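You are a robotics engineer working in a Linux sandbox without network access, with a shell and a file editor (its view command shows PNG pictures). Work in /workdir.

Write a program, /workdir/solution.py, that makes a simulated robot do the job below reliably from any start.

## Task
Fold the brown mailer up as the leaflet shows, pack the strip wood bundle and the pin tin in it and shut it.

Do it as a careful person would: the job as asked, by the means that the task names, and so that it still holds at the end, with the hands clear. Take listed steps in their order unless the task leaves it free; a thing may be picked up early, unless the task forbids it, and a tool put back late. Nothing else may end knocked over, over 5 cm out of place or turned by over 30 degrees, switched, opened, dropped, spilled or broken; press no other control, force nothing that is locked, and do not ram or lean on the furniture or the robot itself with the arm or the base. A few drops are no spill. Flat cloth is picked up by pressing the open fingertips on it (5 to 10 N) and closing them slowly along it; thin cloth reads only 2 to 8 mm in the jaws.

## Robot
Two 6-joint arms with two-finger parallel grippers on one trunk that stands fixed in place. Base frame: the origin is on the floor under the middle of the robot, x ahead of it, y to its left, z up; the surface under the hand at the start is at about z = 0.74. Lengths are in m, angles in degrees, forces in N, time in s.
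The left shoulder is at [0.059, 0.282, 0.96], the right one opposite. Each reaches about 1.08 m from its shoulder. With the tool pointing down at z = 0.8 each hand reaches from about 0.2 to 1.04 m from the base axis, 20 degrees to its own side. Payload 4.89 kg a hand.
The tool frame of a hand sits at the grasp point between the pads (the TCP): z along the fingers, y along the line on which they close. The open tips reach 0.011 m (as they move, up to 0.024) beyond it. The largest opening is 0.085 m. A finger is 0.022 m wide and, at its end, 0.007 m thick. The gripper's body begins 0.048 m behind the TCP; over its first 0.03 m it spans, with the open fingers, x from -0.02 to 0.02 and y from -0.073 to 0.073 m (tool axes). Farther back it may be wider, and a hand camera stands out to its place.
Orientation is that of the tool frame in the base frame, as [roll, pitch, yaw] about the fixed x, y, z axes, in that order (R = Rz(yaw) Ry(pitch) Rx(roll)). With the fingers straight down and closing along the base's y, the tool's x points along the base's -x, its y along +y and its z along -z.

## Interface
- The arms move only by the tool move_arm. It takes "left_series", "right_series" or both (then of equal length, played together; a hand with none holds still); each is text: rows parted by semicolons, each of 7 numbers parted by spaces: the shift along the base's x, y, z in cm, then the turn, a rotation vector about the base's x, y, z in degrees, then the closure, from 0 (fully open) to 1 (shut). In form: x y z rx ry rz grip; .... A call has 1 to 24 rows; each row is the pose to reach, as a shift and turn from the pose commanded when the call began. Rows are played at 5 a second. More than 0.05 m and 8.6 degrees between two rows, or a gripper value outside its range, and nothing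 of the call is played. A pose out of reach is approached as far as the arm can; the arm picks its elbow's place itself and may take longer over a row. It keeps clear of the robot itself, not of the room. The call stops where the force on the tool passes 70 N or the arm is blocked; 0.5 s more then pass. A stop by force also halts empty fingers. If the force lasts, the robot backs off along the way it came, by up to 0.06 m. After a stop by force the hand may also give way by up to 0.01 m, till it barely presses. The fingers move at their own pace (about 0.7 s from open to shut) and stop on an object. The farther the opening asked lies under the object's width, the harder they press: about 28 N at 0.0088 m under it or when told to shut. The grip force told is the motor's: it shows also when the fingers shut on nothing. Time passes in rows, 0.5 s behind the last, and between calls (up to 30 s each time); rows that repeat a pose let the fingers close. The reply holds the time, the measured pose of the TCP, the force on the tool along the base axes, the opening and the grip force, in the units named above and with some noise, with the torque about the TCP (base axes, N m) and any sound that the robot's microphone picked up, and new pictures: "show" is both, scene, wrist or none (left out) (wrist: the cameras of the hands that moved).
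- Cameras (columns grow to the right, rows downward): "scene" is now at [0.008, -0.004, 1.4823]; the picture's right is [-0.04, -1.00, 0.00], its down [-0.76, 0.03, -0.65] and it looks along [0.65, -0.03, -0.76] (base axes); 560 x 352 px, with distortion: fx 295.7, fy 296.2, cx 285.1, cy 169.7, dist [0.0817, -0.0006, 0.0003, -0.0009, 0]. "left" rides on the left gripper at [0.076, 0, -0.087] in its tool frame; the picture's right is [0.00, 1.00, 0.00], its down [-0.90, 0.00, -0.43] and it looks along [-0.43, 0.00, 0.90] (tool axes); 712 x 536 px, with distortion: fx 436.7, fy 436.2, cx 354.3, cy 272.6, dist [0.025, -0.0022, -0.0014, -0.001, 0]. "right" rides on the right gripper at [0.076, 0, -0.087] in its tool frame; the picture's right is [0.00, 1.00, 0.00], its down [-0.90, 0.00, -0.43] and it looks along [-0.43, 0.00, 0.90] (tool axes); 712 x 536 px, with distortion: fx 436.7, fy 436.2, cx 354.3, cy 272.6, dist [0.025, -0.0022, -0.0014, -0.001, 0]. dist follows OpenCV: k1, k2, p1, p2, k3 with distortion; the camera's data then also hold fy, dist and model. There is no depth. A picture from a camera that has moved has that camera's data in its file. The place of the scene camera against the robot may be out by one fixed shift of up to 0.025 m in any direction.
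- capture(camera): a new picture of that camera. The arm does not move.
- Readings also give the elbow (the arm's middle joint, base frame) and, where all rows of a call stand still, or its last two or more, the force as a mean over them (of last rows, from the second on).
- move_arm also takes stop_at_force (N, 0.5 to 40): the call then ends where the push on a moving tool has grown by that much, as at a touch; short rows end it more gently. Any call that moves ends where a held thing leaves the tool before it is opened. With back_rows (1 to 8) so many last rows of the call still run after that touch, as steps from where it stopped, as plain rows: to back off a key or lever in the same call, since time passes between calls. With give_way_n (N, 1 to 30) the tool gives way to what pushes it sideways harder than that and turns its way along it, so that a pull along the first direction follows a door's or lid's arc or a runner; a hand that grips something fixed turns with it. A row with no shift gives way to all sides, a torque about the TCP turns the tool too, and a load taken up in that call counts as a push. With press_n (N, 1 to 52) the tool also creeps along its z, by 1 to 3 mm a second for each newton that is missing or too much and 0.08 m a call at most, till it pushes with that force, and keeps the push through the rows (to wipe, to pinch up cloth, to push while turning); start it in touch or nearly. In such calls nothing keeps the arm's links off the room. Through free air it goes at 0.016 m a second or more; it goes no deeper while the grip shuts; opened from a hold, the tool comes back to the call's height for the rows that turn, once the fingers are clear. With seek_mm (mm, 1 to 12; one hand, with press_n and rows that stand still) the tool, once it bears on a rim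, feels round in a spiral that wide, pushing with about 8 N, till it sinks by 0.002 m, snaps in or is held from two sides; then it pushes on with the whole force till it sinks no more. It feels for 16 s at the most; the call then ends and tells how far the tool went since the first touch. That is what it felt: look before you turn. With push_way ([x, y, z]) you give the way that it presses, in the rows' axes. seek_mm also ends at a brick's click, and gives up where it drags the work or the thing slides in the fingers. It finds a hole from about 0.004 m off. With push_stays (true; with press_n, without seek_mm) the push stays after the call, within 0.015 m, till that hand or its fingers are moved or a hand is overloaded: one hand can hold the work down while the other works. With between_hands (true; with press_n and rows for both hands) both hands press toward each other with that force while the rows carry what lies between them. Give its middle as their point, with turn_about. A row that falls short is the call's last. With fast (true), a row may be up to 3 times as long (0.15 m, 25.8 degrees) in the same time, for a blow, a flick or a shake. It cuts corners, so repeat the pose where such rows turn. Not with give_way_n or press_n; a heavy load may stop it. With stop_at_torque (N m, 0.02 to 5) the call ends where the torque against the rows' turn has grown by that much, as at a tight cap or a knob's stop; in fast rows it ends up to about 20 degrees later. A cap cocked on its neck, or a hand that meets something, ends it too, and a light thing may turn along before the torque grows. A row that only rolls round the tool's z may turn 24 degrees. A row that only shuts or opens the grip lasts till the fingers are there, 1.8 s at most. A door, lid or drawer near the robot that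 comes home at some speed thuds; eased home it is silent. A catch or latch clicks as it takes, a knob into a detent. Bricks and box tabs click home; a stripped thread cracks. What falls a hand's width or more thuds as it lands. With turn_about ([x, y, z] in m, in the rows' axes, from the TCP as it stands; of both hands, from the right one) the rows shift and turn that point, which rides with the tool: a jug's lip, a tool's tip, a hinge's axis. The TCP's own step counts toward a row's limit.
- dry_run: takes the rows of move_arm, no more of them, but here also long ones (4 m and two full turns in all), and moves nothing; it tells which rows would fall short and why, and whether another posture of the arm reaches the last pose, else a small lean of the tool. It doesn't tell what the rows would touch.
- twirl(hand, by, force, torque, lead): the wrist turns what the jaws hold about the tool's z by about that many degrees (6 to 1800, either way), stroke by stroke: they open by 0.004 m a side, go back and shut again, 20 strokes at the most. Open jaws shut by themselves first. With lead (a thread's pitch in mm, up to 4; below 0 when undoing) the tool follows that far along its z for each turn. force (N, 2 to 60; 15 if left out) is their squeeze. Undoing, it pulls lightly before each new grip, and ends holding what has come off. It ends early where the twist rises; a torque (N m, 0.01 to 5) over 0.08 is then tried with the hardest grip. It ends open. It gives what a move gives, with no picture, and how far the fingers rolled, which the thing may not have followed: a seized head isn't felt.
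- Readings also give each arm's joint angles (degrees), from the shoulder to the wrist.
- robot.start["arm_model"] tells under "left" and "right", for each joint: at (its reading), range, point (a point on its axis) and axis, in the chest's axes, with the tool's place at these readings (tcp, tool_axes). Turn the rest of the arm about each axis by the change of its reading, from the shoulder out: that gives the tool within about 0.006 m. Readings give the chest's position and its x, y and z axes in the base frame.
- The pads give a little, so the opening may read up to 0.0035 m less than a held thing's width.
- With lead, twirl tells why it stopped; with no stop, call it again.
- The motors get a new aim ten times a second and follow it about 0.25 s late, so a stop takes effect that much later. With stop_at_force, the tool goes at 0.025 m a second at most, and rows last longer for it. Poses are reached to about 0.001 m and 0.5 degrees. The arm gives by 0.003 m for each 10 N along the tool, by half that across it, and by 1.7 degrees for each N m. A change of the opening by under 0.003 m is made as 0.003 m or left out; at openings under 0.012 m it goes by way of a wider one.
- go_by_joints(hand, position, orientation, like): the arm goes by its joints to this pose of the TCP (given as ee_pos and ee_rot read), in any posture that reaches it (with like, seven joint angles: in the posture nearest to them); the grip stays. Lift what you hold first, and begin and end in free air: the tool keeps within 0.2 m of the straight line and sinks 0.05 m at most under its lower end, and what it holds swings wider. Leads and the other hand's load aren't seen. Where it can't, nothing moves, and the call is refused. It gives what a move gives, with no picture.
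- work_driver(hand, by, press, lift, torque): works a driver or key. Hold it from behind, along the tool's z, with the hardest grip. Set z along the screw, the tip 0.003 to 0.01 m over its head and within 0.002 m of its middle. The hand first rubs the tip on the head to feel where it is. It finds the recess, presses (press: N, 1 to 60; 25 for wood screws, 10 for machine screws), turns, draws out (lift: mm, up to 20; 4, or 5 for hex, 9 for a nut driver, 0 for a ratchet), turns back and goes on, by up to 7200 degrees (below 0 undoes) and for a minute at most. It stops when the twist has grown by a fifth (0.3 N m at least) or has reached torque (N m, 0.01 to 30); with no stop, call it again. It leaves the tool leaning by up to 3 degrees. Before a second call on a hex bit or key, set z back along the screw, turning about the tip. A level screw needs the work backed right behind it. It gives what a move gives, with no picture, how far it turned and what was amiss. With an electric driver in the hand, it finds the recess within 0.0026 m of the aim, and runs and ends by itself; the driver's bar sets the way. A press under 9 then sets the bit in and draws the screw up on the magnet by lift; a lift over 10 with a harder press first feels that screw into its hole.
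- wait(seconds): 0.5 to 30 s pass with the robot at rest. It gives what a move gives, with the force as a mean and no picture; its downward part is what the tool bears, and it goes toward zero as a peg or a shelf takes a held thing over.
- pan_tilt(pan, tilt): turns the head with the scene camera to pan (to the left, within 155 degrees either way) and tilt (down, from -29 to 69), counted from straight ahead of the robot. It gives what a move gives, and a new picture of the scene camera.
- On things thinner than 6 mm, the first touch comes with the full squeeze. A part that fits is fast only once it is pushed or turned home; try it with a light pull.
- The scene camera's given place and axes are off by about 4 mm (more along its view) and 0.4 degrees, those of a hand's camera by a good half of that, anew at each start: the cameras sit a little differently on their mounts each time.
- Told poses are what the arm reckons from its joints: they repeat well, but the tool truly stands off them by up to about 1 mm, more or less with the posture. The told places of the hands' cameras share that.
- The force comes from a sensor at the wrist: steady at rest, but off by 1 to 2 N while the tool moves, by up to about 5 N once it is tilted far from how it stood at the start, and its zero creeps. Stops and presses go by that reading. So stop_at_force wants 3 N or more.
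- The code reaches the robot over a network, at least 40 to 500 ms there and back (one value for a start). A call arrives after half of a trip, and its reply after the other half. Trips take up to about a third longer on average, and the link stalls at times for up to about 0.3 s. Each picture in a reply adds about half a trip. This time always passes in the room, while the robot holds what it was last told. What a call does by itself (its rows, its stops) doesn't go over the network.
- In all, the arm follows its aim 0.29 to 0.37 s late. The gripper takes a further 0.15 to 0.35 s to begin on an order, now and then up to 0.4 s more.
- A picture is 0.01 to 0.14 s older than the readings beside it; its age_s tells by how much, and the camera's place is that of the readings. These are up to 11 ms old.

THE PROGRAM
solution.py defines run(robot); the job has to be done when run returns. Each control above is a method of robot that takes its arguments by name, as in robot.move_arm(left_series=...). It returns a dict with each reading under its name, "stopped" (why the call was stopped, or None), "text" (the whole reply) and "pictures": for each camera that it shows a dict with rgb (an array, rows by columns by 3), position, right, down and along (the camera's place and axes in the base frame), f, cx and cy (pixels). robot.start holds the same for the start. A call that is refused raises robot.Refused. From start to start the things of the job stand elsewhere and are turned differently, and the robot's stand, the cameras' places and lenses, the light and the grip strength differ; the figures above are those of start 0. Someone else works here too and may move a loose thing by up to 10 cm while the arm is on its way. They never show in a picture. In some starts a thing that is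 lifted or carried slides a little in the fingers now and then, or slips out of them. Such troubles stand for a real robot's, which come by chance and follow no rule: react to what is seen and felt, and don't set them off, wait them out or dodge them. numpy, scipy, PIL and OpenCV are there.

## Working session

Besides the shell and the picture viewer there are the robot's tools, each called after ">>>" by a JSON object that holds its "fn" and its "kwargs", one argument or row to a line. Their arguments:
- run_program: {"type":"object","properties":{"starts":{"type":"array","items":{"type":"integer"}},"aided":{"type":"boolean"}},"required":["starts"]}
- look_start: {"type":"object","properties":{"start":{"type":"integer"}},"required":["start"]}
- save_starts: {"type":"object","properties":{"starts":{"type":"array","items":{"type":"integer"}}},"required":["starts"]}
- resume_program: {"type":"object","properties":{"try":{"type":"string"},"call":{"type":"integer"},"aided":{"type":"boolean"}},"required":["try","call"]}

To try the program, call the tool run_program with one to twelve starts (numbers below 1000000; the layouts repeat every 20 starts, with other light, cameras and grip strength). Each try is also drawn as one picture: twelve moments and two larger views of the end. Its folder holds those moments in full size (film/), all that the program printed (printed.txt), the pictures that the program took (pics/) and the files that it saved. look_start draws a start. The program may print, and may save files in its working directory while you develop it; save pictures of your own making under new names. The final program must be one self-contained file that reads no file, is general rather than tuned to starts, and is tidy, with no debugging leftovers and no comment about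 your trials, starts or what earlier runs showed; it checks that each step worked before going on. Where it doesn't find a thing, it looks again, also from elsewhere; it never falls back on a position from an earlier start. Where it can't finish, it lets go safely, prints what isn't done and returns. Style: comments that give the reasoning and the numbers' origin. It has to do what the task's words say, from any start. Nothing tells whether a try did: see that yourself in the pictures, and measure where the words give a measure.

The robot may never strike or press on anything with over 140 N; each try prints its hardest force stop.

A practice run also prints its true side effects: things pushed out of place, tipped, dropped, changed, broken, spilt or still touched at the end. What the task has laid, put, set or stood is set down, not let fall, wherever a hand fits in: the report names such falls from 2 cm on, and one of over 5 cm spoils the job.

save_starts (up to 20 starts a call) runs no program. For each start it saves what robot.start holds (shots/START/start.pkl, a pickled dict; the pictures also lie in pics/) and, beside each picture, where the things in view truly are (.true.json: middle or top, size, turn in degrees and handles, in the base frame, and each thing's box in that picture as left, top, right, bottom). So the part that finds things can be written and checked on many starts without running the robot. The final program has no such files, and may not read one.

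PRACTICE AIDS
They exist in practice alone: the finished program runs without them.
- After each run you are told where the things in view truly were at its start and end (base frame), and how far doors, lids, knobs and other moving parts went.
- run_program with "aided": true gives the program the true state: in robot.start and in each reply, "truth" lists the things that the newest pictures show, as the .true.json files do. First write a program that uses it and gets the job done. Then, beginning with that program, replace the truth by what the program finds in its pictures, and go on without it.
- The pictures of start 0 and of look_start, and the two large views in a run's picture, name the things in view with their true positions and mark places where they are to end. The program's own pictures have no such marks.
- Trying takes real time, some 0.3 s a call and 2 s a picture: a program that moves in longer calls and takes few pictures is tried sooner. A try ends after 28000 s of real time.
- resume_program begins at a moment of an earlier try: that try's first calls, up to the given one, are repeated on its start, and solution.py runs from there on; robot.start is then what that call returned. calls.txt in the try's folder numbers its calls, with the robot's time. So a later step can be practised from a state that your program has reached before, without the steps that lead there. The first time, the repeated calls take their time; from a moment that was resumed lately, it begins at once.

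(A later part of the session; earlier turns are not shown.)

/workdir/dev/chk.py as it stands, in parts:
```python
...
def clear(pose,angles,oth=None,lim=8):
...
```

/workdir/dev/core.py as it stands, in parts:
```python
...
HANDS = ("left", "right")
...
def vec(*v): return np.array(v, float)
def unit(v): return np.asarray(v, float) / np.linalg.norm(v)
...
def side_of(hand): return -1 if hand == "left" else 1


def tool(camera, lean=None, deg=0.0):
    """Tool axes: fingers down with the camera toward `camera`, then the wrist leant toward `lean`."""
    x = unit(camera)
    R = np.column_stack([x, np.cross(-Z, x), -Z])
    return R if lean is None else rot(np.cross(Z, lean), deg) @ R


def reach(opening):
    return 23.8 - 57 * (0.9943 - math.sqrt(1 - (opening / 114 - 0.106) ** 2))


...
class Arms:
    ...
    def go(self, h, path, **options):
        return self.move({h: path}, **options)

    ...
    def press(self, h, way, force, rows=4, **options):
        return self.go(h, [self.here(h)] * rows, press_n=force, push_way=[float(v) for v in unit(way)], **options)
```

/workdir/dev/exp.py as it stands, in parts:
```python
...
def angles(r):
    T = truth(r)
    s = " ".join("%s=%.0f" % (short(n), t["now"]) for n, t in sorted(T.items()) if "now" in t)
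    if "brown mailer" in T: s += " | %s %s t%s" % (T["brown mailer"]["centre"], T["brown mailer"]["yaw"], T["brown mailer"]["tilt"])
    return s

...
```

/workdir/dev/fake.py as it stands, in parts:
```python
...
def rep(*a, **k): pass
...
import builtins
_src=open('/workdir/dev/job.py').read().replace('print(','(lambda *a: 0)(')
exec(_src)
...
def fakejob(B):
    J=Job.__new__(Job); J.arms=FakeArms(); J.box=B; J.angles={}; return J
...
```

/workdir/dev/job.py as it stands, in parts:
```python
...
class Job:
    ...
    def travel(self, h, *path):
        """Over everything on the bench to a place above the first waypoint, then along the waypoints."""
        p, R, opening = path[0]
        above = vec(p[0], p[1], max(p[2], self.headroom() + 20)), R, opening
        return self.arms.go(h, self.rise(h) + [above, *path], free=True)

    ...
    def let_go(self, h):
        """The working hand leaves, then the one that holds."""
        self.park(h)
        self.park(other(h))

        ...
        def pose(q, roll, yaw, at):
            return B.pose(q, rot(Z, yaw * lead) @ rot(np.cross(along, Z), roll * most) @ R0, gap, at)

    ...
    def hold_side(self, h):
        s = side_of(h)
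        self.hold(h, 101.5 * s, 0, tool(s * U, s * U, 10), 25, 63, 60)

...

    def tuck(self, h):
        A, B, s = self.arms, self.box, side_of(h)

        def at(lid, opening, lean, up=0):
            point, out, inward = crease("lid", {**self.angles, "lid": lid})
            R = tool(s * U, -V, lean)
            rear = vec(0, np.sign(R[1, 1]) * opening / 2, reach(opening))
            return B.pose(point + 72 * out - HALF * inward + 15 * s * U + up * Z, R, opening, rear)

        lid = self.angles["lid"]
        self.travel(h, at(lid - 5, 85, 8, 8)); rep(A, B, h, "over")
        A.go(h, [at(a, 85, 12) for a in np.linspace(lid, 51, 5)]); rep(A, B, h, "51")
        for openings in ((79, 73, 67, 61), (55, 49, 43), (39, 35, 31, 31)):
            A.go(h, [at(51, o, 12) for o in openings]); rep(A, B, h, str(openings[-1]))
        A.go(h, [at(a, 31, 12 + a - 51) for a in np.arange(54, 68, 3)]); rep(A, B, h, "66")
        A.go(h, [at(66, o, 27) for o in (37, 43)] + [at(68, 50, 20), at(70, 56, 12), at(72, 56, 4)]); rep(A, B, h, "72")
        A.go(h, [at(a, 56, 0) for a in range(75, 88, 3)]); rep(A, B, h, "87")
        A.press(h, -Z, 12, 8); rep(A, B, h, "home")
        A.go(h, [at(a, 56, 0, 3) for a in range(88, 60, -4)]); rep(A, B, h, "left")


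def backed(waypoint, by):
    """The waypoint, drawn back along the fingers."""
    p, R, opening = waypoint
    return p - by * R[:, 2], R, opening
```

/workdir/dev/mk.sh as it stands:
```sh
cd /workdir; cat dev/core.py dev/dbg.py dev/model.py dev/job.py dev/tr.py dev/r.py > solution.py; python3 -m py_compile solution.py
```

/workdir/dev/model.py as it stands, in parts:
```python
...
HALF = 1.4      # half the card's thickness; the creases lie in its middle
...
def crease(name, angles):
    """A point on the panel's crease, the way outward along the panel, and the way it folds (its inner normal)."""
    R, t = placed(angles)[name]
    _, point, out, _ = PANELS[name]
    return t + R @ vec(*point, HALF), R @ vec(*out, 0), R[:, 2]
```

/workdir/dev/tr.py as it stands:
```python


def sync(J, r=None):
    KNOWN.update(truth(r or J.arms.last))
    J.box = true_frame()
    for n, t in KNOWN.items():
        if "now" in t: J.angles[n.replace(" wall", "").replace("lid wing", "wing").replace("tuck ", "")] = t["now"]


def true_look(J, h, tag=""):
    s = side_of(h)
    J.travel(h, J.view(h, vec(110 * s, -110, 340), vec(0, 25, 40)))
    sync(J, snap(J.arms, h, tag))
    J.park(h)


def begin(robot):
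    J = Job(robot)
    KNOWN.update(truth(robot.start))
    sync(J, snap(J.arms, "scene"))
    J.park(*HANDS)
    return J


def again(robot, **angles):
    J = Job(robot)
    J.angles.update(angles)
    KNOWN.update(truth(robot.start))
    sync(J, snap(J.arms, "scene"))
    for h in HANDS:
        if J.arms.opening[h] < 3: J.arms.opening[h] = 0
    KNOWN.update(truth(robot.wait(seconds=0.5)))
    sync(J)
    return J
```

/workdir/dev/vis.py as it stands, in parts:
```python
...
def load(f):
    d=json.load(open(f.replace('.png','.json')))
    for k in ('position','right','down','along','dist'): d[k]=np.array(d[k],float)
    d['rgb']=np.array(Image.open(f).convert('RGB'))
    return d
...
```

```bash
cd /workdir; python3 - <<'E'
s=open('dev/job.py').read()
old=s[s.index('    def tuck(self, h):'):s.index('def backed(')]
new='''    def tuck(self, h):
        A, B, s = self.arms, self.box, side_of(h)

        def on(name, radius, lid, fold):
            point, out, inward = crease(name, {**self.angles, "lid": lid, "flap": fold})
            return point + radius * out - HALF * inward

        def astride(rear, front, up=0):
            y = s * unit(front - rear)
            R = np.column_stack([s * U, y, np.cross(s * U, y)])
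            return B.pose((rear + front) / 2 + 8 * s * U + up * Z, R, np.linalg.norm(front - rear))

        def at(lid, fold, up=0):
            return astride(on("lid", 70, lid, 0), on("flap", 30, lid, fold), up)

        def free(lid, up=0):
            rear = on("lid", 70, lid, 0)
            return astride(rear, vec(0, -66, max(rear[2] - 10, min(rear[2], 76))), up)

        lid, fold = self.angles["lid"], self.angles["flap"]
        self.travel(h, at(lid, fold, 10)); rep(A, B, h, "over")
        A.go(h, [at(a, fold) for a in np.linspace(lid, 50, 4)]); rep(A, B, h, "50")
        for folds in (np.linspace(fold, 84, 7), np.linspace(88, 116, 8)):
            A.go(h, [at(50, f) for f in folds]); rep(A, B, h, "%.0f" % folds[-1])
        A.go(h, [at(a, 116) for a in np.arange(52, 67, 2)]); rep(A, B, h, "66")
        A.go(h, [at(66, 106), free(67)]); rep(A, B, h, "free")
        A.go(h, [free(a) for a in range(70, 89, 3)]); rep(A, B, h, "88")
        A.press(h, -Z, 12, 8); rep(A, B, h, "home")
        A.go(h, [free(a, 3) for a in range(90, 60, -4)]); rep(A, B, h, "left")


'''
s=s.replace(old,new).replace("tool(s * U, s * U, 10), 25, 63, 60)","tool(s * U, s * U, 10), 35, 63, 60)")
open('dev/job.py','w').write(s)
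E
python3 - <<'E'
import pickle
T=pickle.load(open('/workdir/runs/037_start4/trace.pkl','rb'))
C=[l.split() for l in open('/workdir/runs/037_start4/calls.txt')]
print([ (c[0],c[1]) for c in C if c[3]=='capture'][-5:])
E
cat > dev/r.py <<'E'
def run(robot):
    global WATCH
    J = again(robot, front=90, back=90, lid=42, flap=57)
    J.angles.update({h + " " + n: 90 for h in HANDS for n in ("outer", "top", "inner", "front ear", "back ear")})
    WATCH = ("wing", "lid", "flap")
    true_look(J, "left")
    J.hold_side("left")
    J.tuck("right")
    J.let_go("right")
    true_look(J, "left")
E
sh dev/mk.sh
python3 - <<'E'
exec(open('/workdir/dev/fake.py').read())
J=fakejob(O); J.angles={h+" "+n:90 for h in HANDS for n in ("outer","top","inner","front ear","back ear","wing")}
J.angles.update({"front":90,"back":90,"lid":42,"flap":57})
J.hold_side('left'); J.arms.tag='t'; J.tuck('right')
for t,P,m in J.arms.log[::3]:
    p,R,o=P['right']
    if t=='t' and p[2]<170: print((p+R[:,2]*reach(o)).round(),R[:,2].round(2),int(o),clear(P['right'],{'front':90},P['left'],6))
E
```

```text
[('199', '478.1'), ('202', '482.7'), ('216', '516.8'), ('229', '544.2'), ('249', '586.5')]
[  8. -22. 121.] [ 0.   -0.28 -0.96] 53 other box23
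[  8. -27. 113.] [ 0.   -0.19 -0.98] 53 other box22
[  8. -26. 110.] [ 0.   -0.07 -1.  ] 49 other box22
[  8. -24. 107.] [ 0.    0.05 -1.  ] 45 other box22
[  8. -22. 105.] [ 0.    0.15 -0.99] 41 other box22
[  8. -19. 103.] [ 0.    0.26 -0.97] 37 other box22
[  8. -19. 100.] [ 0.    0.36 -0.93] 33 other box26
[  8. -22.  93.] [ 0.    0.46 -0.89] 33 other box35
[  8. -25.  85.] [ 0.    0.55 -0.84] 33 other box46
[  8. -33.  85.] [ 0.    0.4  -0.92] 54 other box36
[  8. -40.  82.] [ 0.    0.19 -0.98] 53 other box24
[  8. -41.  76.] [ 0.    0.02 -1.  ] 49 other box17
[  8. -42.  66.] [ 0.  0. -1.] 47 other box16
[  8. -42.  66.] [ 0.  0. -1.] 47 other box16
[  8. -42.  66.] [ 0.  0. -1.] 47 other box16
[  8. -42.  67.] [ 0.  0. -1.] 47 other box16
[  8. -41.  80.] [ 0.    0.04 -1.  ] 49 other box18
[  8. -39.  90.] [ 0.    0.18 -0.98] 55 other box24
```

>>> {"fn": "resume_program", "kwargs": {
  "try": "037_start4",
  "call": 230,
  "aided": true
}}

```text
start 4: the program ran to its end; ended at 596 s after 24 calls; force stops 0; side effects: none; picture: runs/038_start4/film.png
truly, at the start (base frame, m): brown mailer middle [0.635, -0.137, 0.741], turned -92.0 degrees; strip wood bundle middle [0.724, 0.182, 0.749], turned 26.0 degrees; brown mailer inside top [0.639, -0.137, 0.743], turned -92.0 degrees; pin tin middle [0.698, -0.461, 0.749], turned -95.0 degrees; brown mailer left inner wall middle [0.643, 0.056, 0.741], turned to -0.0 degrees (shut 90.0, open 0.0); brown mailer left wall top middle [0.641, 0.023, 0.741], turned to -0.0 degrees (shut 90.0, open 0.0); brown mailer left outer wall middle [0.64, -0.011, 0.741], turned to -0.0 degrees (shut 90.0, open 0.0); brown mailer left back ear middle [0.72, -0.025, 0.741], turned to 0.0 degrees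 (shut 90.0, open 0.0); brown mailer left front ear middle [0.559, -0.019, 0.741], turned to -0.0 degrees (shut 90.0, open 0.0); brown mailer right inner wall middle [0.628, -0.33, 0.741], turned to -0.0 degrees (shut 90.0, open 0.0); brown mailer right wall top middle [0.63, -0.298, 0.741], turned to -0.0 degrees (shut 90.0, open 0.0); brown mailer right outer wall middle [0.631, -0.264, 0.741], turned to -0.0 degrees (shut 90.0, open 0.0); brown mailer left lid wing middle [0.802, -0.037, 0.741], turned to 0.0 degrees (shut 90.0, open 0.0); brown mailer right front ear middle [0.551, -0.249, 0.741], turned to -0.0 degrees (shut 90.0, open 0.0); brown mailer right back ear middle [0.712, -0.255, 0.741], turned to 0.0 degrees (shut 90.0, open 0.0); brown mailer back wall middle [0.718, -0.14, 0.741], turned to -0.0 degrees (shut 90.0, open 0.0)
truly, at the end (base frame, m): brown mailer middle [0.653, -0.132, 0.742], turned -87.0 degrees; strip wood bundle middle [0.724, 0.182, 0.749], turned 26.0 degrees; pin tin middle [0.698, -0.461, 0.749], turned -95.0 degrees; brown mailer left wall top middle [0.649, -0.039, 0.802], turned to 94.4 degrees (shut 90.0, open 0.0); brown mailer right wall top middle [0.657, -0.224, 0.802], turned to 94.8 degrees (shut 90.0, open 0.0); brown mailer right front ear middle [0.628, -0.226, 0.771], turned to 89.4 degrees (shut 90.0, open 0.0); brown mailer left front ear middle [0.62, -0.041, 0.771], turned to 89.4 degrees (shut 90.0, open 0.0); brown mailer left outer wall middle [0.649, -0.036, 0.772], turned to 89.6 degrees (shut 90.0, open 0.0); brown mailer right outer wall middle [0.657, -0.228, 0.772], turned to 89.6 degrees (shut 90.0, open 0.0); brown mailer left lid wing middle [0.651, -0.047, 0.778], turned to 89.0 degrees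 (shut 90.0, open 0.0); brown mailer right lid wing middle [0.658, -0.217, 0.778], turned to 89.0 degrees (shut 90.0, open 0.0); brown mailer left inner wall middle [0.649, -0.043, 0.772], turned to 84.9 degrees (shut 90.0, open 0.0); brown mailer right inner wall middle [0.657, -0.221, 0.772], turned to 84.5 degrees (shut 90.0, open 0.0); brown mailer lid middle [0.654, -0.132, 0.8], turned to 91.5 degrees (shut 90.0, open 0.0); brown mailer front wall middle [0.601, -0.134, 0.772], turned to 89.3 degrees (shut 90.0, open 0.0); brown mailer tuck flap middle [0.604, -0.134, 0.771], turned to 88.1 degrees (shut 90.0, open 0.0)
truly, parts that move: brown mailer left inner wall turns from 90 (shut) to 0 (open) degrees: -0 at the start, -0 to 84.9 on the way, 84.9 at the end; brown mailer left wall top turns from 90 (shut) to 0 (open) degrees: -0 at the start, -0 to 95 on the way, 94.4 at the end; brown mailer left outer wall turns from 90 (shut) to 0 (open) degrees: -0 at the start, -0 to 90.2 on the way, 89.6 at the end; brown mailer left back ear turns from 90 (shut) to 0 (open) degrees: 0 at the start, 0 to 0 on the way, 0 at the end; brown mailer left front ear turns from 90 (shut) to 0 (open) degrees: -0 at the start, -0 to 89.7 on the way, 89.4 at the end; brown mailer right inner wall turns from 90 (shut) to 0 (open) degrees: -0 at the start, -0 to 84.9 on the way, 84.5 at the end; brown mailer right wall top turns from 90 (shut) to 0 (open) degrees: -0 at the start, -0 to 95.1 on the way, 94.8 at the end; brown mailer right outer wall turns from 90 (shut) to 0 (open) degrees: -0 at the start, -0 to 89.6 on the way, 89.6 at the end
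  SNAP  scene FW=90 LIW=84 LLW=88 LOW=90 LWT=95 LID=42 RFE=90 RIW=84 RLW=88 ROW=90 RWT=95 TF=57 | [0.653, -0.132, 0.742] -87.0 t0
  SNAP  left BW=91 FW=90 LFE=90 LIW=84 LLW=88 LOW=90 LWT=95 LID=42 RIW=84 RLW=88 RWT=95 TF=57 | [0.653, -0.132, 0.742] -87.0 t0
hold    l -100.6 0.7 60.4 F -1.3 -5.1 31.7 LLW=88 LID=42 RLW=88 TF=57
over    r 7.8 -22.6 132.3 F -0.7 1.4 -0.8 LLW=88 LID=42 RLW=88 TF=57
50      r 8.4 -30.4 111.7 F -1.0 2.1 0.3 LLW=89 LID=50 RLW=88 TF=58
84      r 8.7 -26.6 106.1 F -1.6 -1.0 1.1 LLW=89 LID=52 RLW=88 TF=80
STOP stopped in row 8 (right hand): the held thing left the tool; the commanded 
116     r 8.9 -19.8 101.3 F 0.3 -4.4 2.8 LLW=89 LID=54 RLW=88 TF=109
66      r 8.6 -28.2 81.7 F 1.2 -3.6 2.4 LLW=89 LID=68 RLW=88 TF=108
free    r 7.9 -39.7 84.2 F -0.4 0.2 0.3 LLW=89 LID=69 RLW=88 TF=103
88      r 7.9 -42.2 65.5 F -0.5 -0.7 2.4 LLW=89 LID=88 RLW=89 TF=92
home    r 8.0 -40.0 58.7 F -1.3 2.8 11.0 LLW=89 LID=92 RLW=89 TF=88
left    r 8.3 -38.1 91.1 F -0.0 -0.3 -0.1 LLW=89 LID=92 RLW=89 TF=88
STOP stopped in row 3 (left hand): the held thing left the tool; the commanded p
  SNAP  left BW=91 FW=89 LFE=89 LIW=85 LLW=89 LOW=90 LWT=94 LID=92 RIW=84 RLW=89 RWT=95 TF=88 | [0.653, -0.132, 0.742] -87.0 t0
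```

```bash
cd /workdir && wc -l dev/*.py && cat dev/mk.sh
```

```text
   72 dev/base.py
   82 dev/chk.py
  126 dev/core.py
   38 dev/dbg.py
   51 dev/exp.py
   48 dev/fake.py
  409 dev/job.py
   53 dev/model.py
   20 dev/mont.py
   10 dev/r.py
   83 dev/s1.py
   47 dev/s1h.py
   20 dev/t1.py
   25 dev/t2.py
   61 dev/t3.py
   39 dev/t4.py
   34 dev/tr.py
   19 dev/vis.py
 1237 total
cd /workdir; cat dev/core.py dev/dbg.py dev/model.py dev/job.py dev/tr.py dev/r.py > solution.py; python3 -m py_compile solution.py
```

```bash
cd /workdir && cat dev/core.py dev/dbg.py dev/model.py
```

```text
import math
import re

import cv2
import numpy as np
from scipy.spatial.transform import Rotation as Rot

HANDS = ("left", "right")
X, Y, Z = np.eye(3)


def sin(deg): return math.sin(math.radians(deg))
def cos(deg): return math.cos(math.radians(deg))
def vec(*v): return np.array(v, float)
def unit(v): return np.asarray(v, float) / np.linalg.norm(v)
def rot(axis, deg): return Rot.from_rotvec(unit(axis) * math.radians(deg)).as_matrix()
def other(hand): return HANDS[hand == "left"]
def side_of(hand): return -1 if hand == "left" else 1


def tool(camera, lean=None, deg=0.0):
    """Tool axes: fingers down with the camera toward `camera`, then the wrist leant toward `lean`."""
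    x = unit(camera)
    R = np.column_stack([x, np.cross(-Z, x), -Z])
    return R if lean is None else rot(np.cross(Z, lean), deg) @ R


def reach(opening):
    return 23.8 - 57 * (0.9943 - math.sqrt(1 - (opening / 114 - 0.106) ** 2))


class Frame:
    """A frame on the bench, lengths in mm."""
    def __init__(self, origin, yaw):
        self.o, self.yaw, self.R = np.array(origin, float), yaw, rot(Z, yaw)
    def out(self, q): return self.o + np.asarray(q, float) @ self.R.T
    def into(self, p): return (np.asarray(p, float) - self.o) @ self.R
    def pose(self, q, R, opening=0.0, at=None):
        """Waypoint that has the tool's point `at` (default: between the finger ends) at q."""
        at = vec(0, 0, reach(opening)) if at is None else np.asarray(at, float)
        return self.out(q) - self.R @ R @ at, self.R @ R, opening


class Arms:
    def __init__(self, robot):
        self.robot = robot
        self.last = robot.start
        self.aim = {h: self.pose(h) for h in HANDS}
        self.opening = {h: min(85.0, self.gap(h)) for h in HANDS}
        self.carrying = False

    def pose(self, h):
        return 1000 * vec(*self.last[h + "_ee_pos"]), Rot.from_euler("xyz", self.last[h + "_ee_rot"], degrees=True).as_matrix()

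    def point(self, h, at=None):
        p, R = self.pose(h)
        return p + R @ (vec(0, 0, reach(self.opening[h])) if at is None else np.asarray(at, float))

    def force(self, h): return vec(*self.last[h + "_contact_force"])
    def gap(self, h): return 1000 * self.last[h + "_opening"]
    def here(self, h, opening=None): return (*self.aim[h], self.opening[h] if opening is None else opening)
    def shifted(self, h, by): return (self.aim[h][0] + by, self.aim[h][1], self.opening[h])

    def rows(self, h, path, step, turn):
        p, R = self.aim[h]
        rows = []
        for q, S, opening in path:
            rv = Rot.from_matrix(S @ R.T).as_rotvec()
            n = max(1, math.ceil(np.linalg.norm(q - p) / step - 1e-6), math.ceil(math.degrees(np.linalg.norm(rv)) / turn - 1e-6))
            rows += [(p + (q - p) * i / n, Rot.from_rotvec(rv * i / n).as_matrix() @ R, opening) for i in range(1, n + 1)]
            p, R = q, S
        return rows

    def play(self, plans, free, options):
        """One call of move_arm. Returns why it stopped, if it did."""
        series = {}
        for h, rows in plans.items():
            p0, R0 = self.aim[h]
            series[h + "_series"] = ";".join(
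                " ".join("%.4f" % v for v in (*(p - p0) / 10, *Rot.from_matrix(R @ R0.T).as_rotvec(degrees=True), 1 - o / 85))
                for p, R, o in rows)
        self.last = self.robot.move_arm(**series, **options)
        stopped = self.last["stopped"] or ("out of reach" if "out of reach" in self.last["text"] else None)
        DEBUG_call(self, stopped, options, plans)
        for h, rows in plans.items():
            start = self.aim[h][0]
            p, R, self.opening[h] = rows[-1]
            now, turned = self.pose(h)
            if stopped and "row's line" in stopped and np.linalg.norm(p - start) > 0:
                way = unit(p - start)
                p = start + way * np.dot(now - start, way)
            elif stopped:
                p, R = now, turned
            elif "press_n" in options:
                way = vec(*options["push_way"])
                give = 0.15 + 0.15 * np.dot(way, R[:, 2]) ** 2
                p = p + way * (np.dot(now - p, way) - give * np.dot(self.force(h), way))
            elif free:
                p, R = (p + now) / 2, Rot.from_rotvec(Rot.from_matrix(turned @ R.T).as_rotvec() / 2).as_matrix() @ R
            self.aim[h] = p, R
        return stopped

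    def move(self, paths, step=40.0, turn=8.0, free=False, **options):
        while True:
            plans = {h: self.rows(h, path, step, turn) for h, path in paths.items()}
            n = max(len(rows) for rows in plans.values())
            plans = {h: rows + rows[-1:] * (n - len(rows)) for h, rows in plans.items()}
            done = min(n, 24)
            stopped = self.play({h: rows[:done] for h, rows in plans.items()}, free and done == n, options)
            if stopped and "left the tool" in stopped and not self.carrying:
                row = re.search(r"row (\d+)", stopped)
                done, stopped = (int(row.group(1)) if row else done) - 1, None
            if stopped or done == n:
                return stopped
            crept = {h: self.aim[h][0] - rows[done - 1][0] if "press_n" in options and done else 0 for h, rows in plans.items()}
            paths = {h: [(p + crept[h], R, opening) for p, R, opening in rows[done:]] for h, rows in plans.items()}

    def go(self, h, path, **options):
        return self.move({h: path}, **options)

    def touch(self, h, way, most, force=3.0):
        stopped = self.go(h, [self.shifted(h, unit(way) * most)], step=1.5, stop_at_force=force)
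        return stopped is not None

    def press(self, h, way, force, rows=4, **options):
        return self.go(h, [self.here(h)] * rows, press_n=force, push_way=[float(v) for v in unit(way)], **options)

import json, pickle
TRACE = []
def DEBUG_call(A, stopped, options, plans):
    TRACE.append((A.last["time_s"], plans, stopped, {h: (A.last[h + "_joint angles"]) for h in HANDS}))
    pickle.dump(TRACE, open("trace.pkl", "wb"))
    KNOWN.update(truth(A.last))
    if stopped and "limit" in stopped: raise SystemExit("FORCE STOP " + stopped[:90])
    if stopped and "stop_at_force" not in options: print("STOP", stopped[:75])
    for l in A.last["text"].split("\n"):
        k = l.split(":")[0]
        if not (k.startswith(("left", "right", "time_s", "chest", "head", "stopped", "pictures", "truth", "stops so"))) and l.strip(): print("  TXT", l[:140])
        elif "short" in l: print("  TXT", l[:150])

def truth(r):
    t = r.get("truth", [])
    t = t.get("things", []) if isinstance(t, dict) else t
    return {x["name"].replace("brown mailer ", ""): x for x in t}

def short(n): return "".join(w[0] for w in n.split()).upper() if n != "lid" else "LID"
KNOWN = {}
def snap(A, cam, tag="", quiet=False):
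    r = A.robot.capture(camera=cam)
    T = truth(r); KNOWN.update(T)
    s = " ".join("%s=%.0f" % (short(n), t["now"]) for n, t in sorted(T.items()) if "now" in t and abs(t["now"]) > 0.6)
    if "brown mailer" in T: s += " | %s %s t%s" % (T["brown mailer"]["centre"], T["brown mailer"]["yaw"], T["brown mailer"]["tilt"])
    if not quiet: print("  SNAP", tag, cam, s)
    return r

def true_frame():
    m = KNOWN["brown mailer"]
    return Frame([1000 * m["centre"][0], 1000 * m["centre"][1], 740], m["yaw"])

def hinges(r, only=None):
    return " ".join("%s=%.0f" % (short(n), t["now"]) for n, t in sorted(truth(r).items()) if "now" in t and abs(t["now"]) > 0.6 and (only is None or any(o in n for o in only)))
WATCH = None
def rep(A, B, h, tag="", at=None):
    print("%-7s" % tag, h[0], "%.1f %.1f %.1f" % tuple(B.into(A.point(h, at))), "F %.1f %.1f %.1f" % tuple(A.force(h) @ B.R), hinges(A.last, WATCH))


# ---------------------------------------------------------------- the mailer
# Box frame: origin under the middle of the base, u to the right, v toward the lid, z up.
U, V = X, Y
HALF = 1.4      # half the card's thickness; the creases lie in its middle


def blank():
    """name: (parent, point on its crease, way outward, outline), all as the blank lies flat."""
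    def whole(half):
        return half + [(-u, v) for u, v in reversed(half)]
    panels = {
        "base": (None, None, None, whole([(95.5, -51.5), (95.5, 51.5)])),
        "front": ("base", (0, -51.5), (0, -1), whole([(92.5, -112.3), (92.5, -51.5)])),
        "back": ("base", (0, 51.5), (0, 1), whole([(92.5, 51.5), (92.5, 112.3)])),
        "lid": ("back", (0, 112.3), (0, 1), whole([(84.5, 112.3), (84.5, 211.5)])),
        "flap": ("lid", (0, 211.5), (0, 1), whole([(80, 211.5), (80, 244.5), (73.5, 260), (58, 266.5)]))}
    for hand in HANDS:
        s = side_of(hand)
        parts = {
            "outer": ("base", 95.5, 0, [(95.5, -53), (156.5, -53), (156.5, 53), (95.5, 53)]),
            "top": (hand + " outer", 156.5, 0, [(156.5, -49), (163.5, -49), (163.5, 49), (156.5, 49)]),
            "inner": (hand + " top", 163.5, 0, [(163.5, -49), (222.5, -46), (222.5, 46), (163.5, 49)]),
            "front ear": ("front", 92.5, -51.5, [(92.5, -110), (115, -110), (140, -94), (140, -54), (92.5, -54)]),
            "back ear": ("back", 92.5, 51.5, [(92.5, 54), (140, 54), (140, 94), (115, 110), (92.5, 110)]),
            "wing": ("lid", 84.5, 112.3, [(84.5, 114), (104, 120), (119.5, 132), (136.5, 159), (136.5, 187), (84.5, 205)])}
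        for name, (parent, u, v, outline) in parts.items():
            panels[hand + " " + name] = (parent, (s * u, v), (s, 0), [(s * a, b) for a, b in outline[::s]])
    return panels


PANELS = blank()


def placed(angles):
    """Each panel's (R, t) that takes its flat points to the box frame."""
    poses = {}
    for name, (parent, point, out, _) in PANELS.items():
        if parent is None:
            poses[name] = np.eye(3), np.zeros(3)
        else:
            R, t = poses[parent]
            S, p = rot(np.cross(vec(*out, 0), Z), angles.get(name, 0.0)), vec(*point, HALF)
            poses[name] = R @ S, t + R @ (p - S @ p)
    return poses


def crease(name, angles):
    """A point on the panel's crease, the way outward along the panel, and the way it folds (its inner normal)."""
    R, t = placed(angles)[name]
    _, point, out, _ = PANELS[name]
    return t + R @ vec(*point, HALF), R @ vec(*out, 0), R[:, 2]
```

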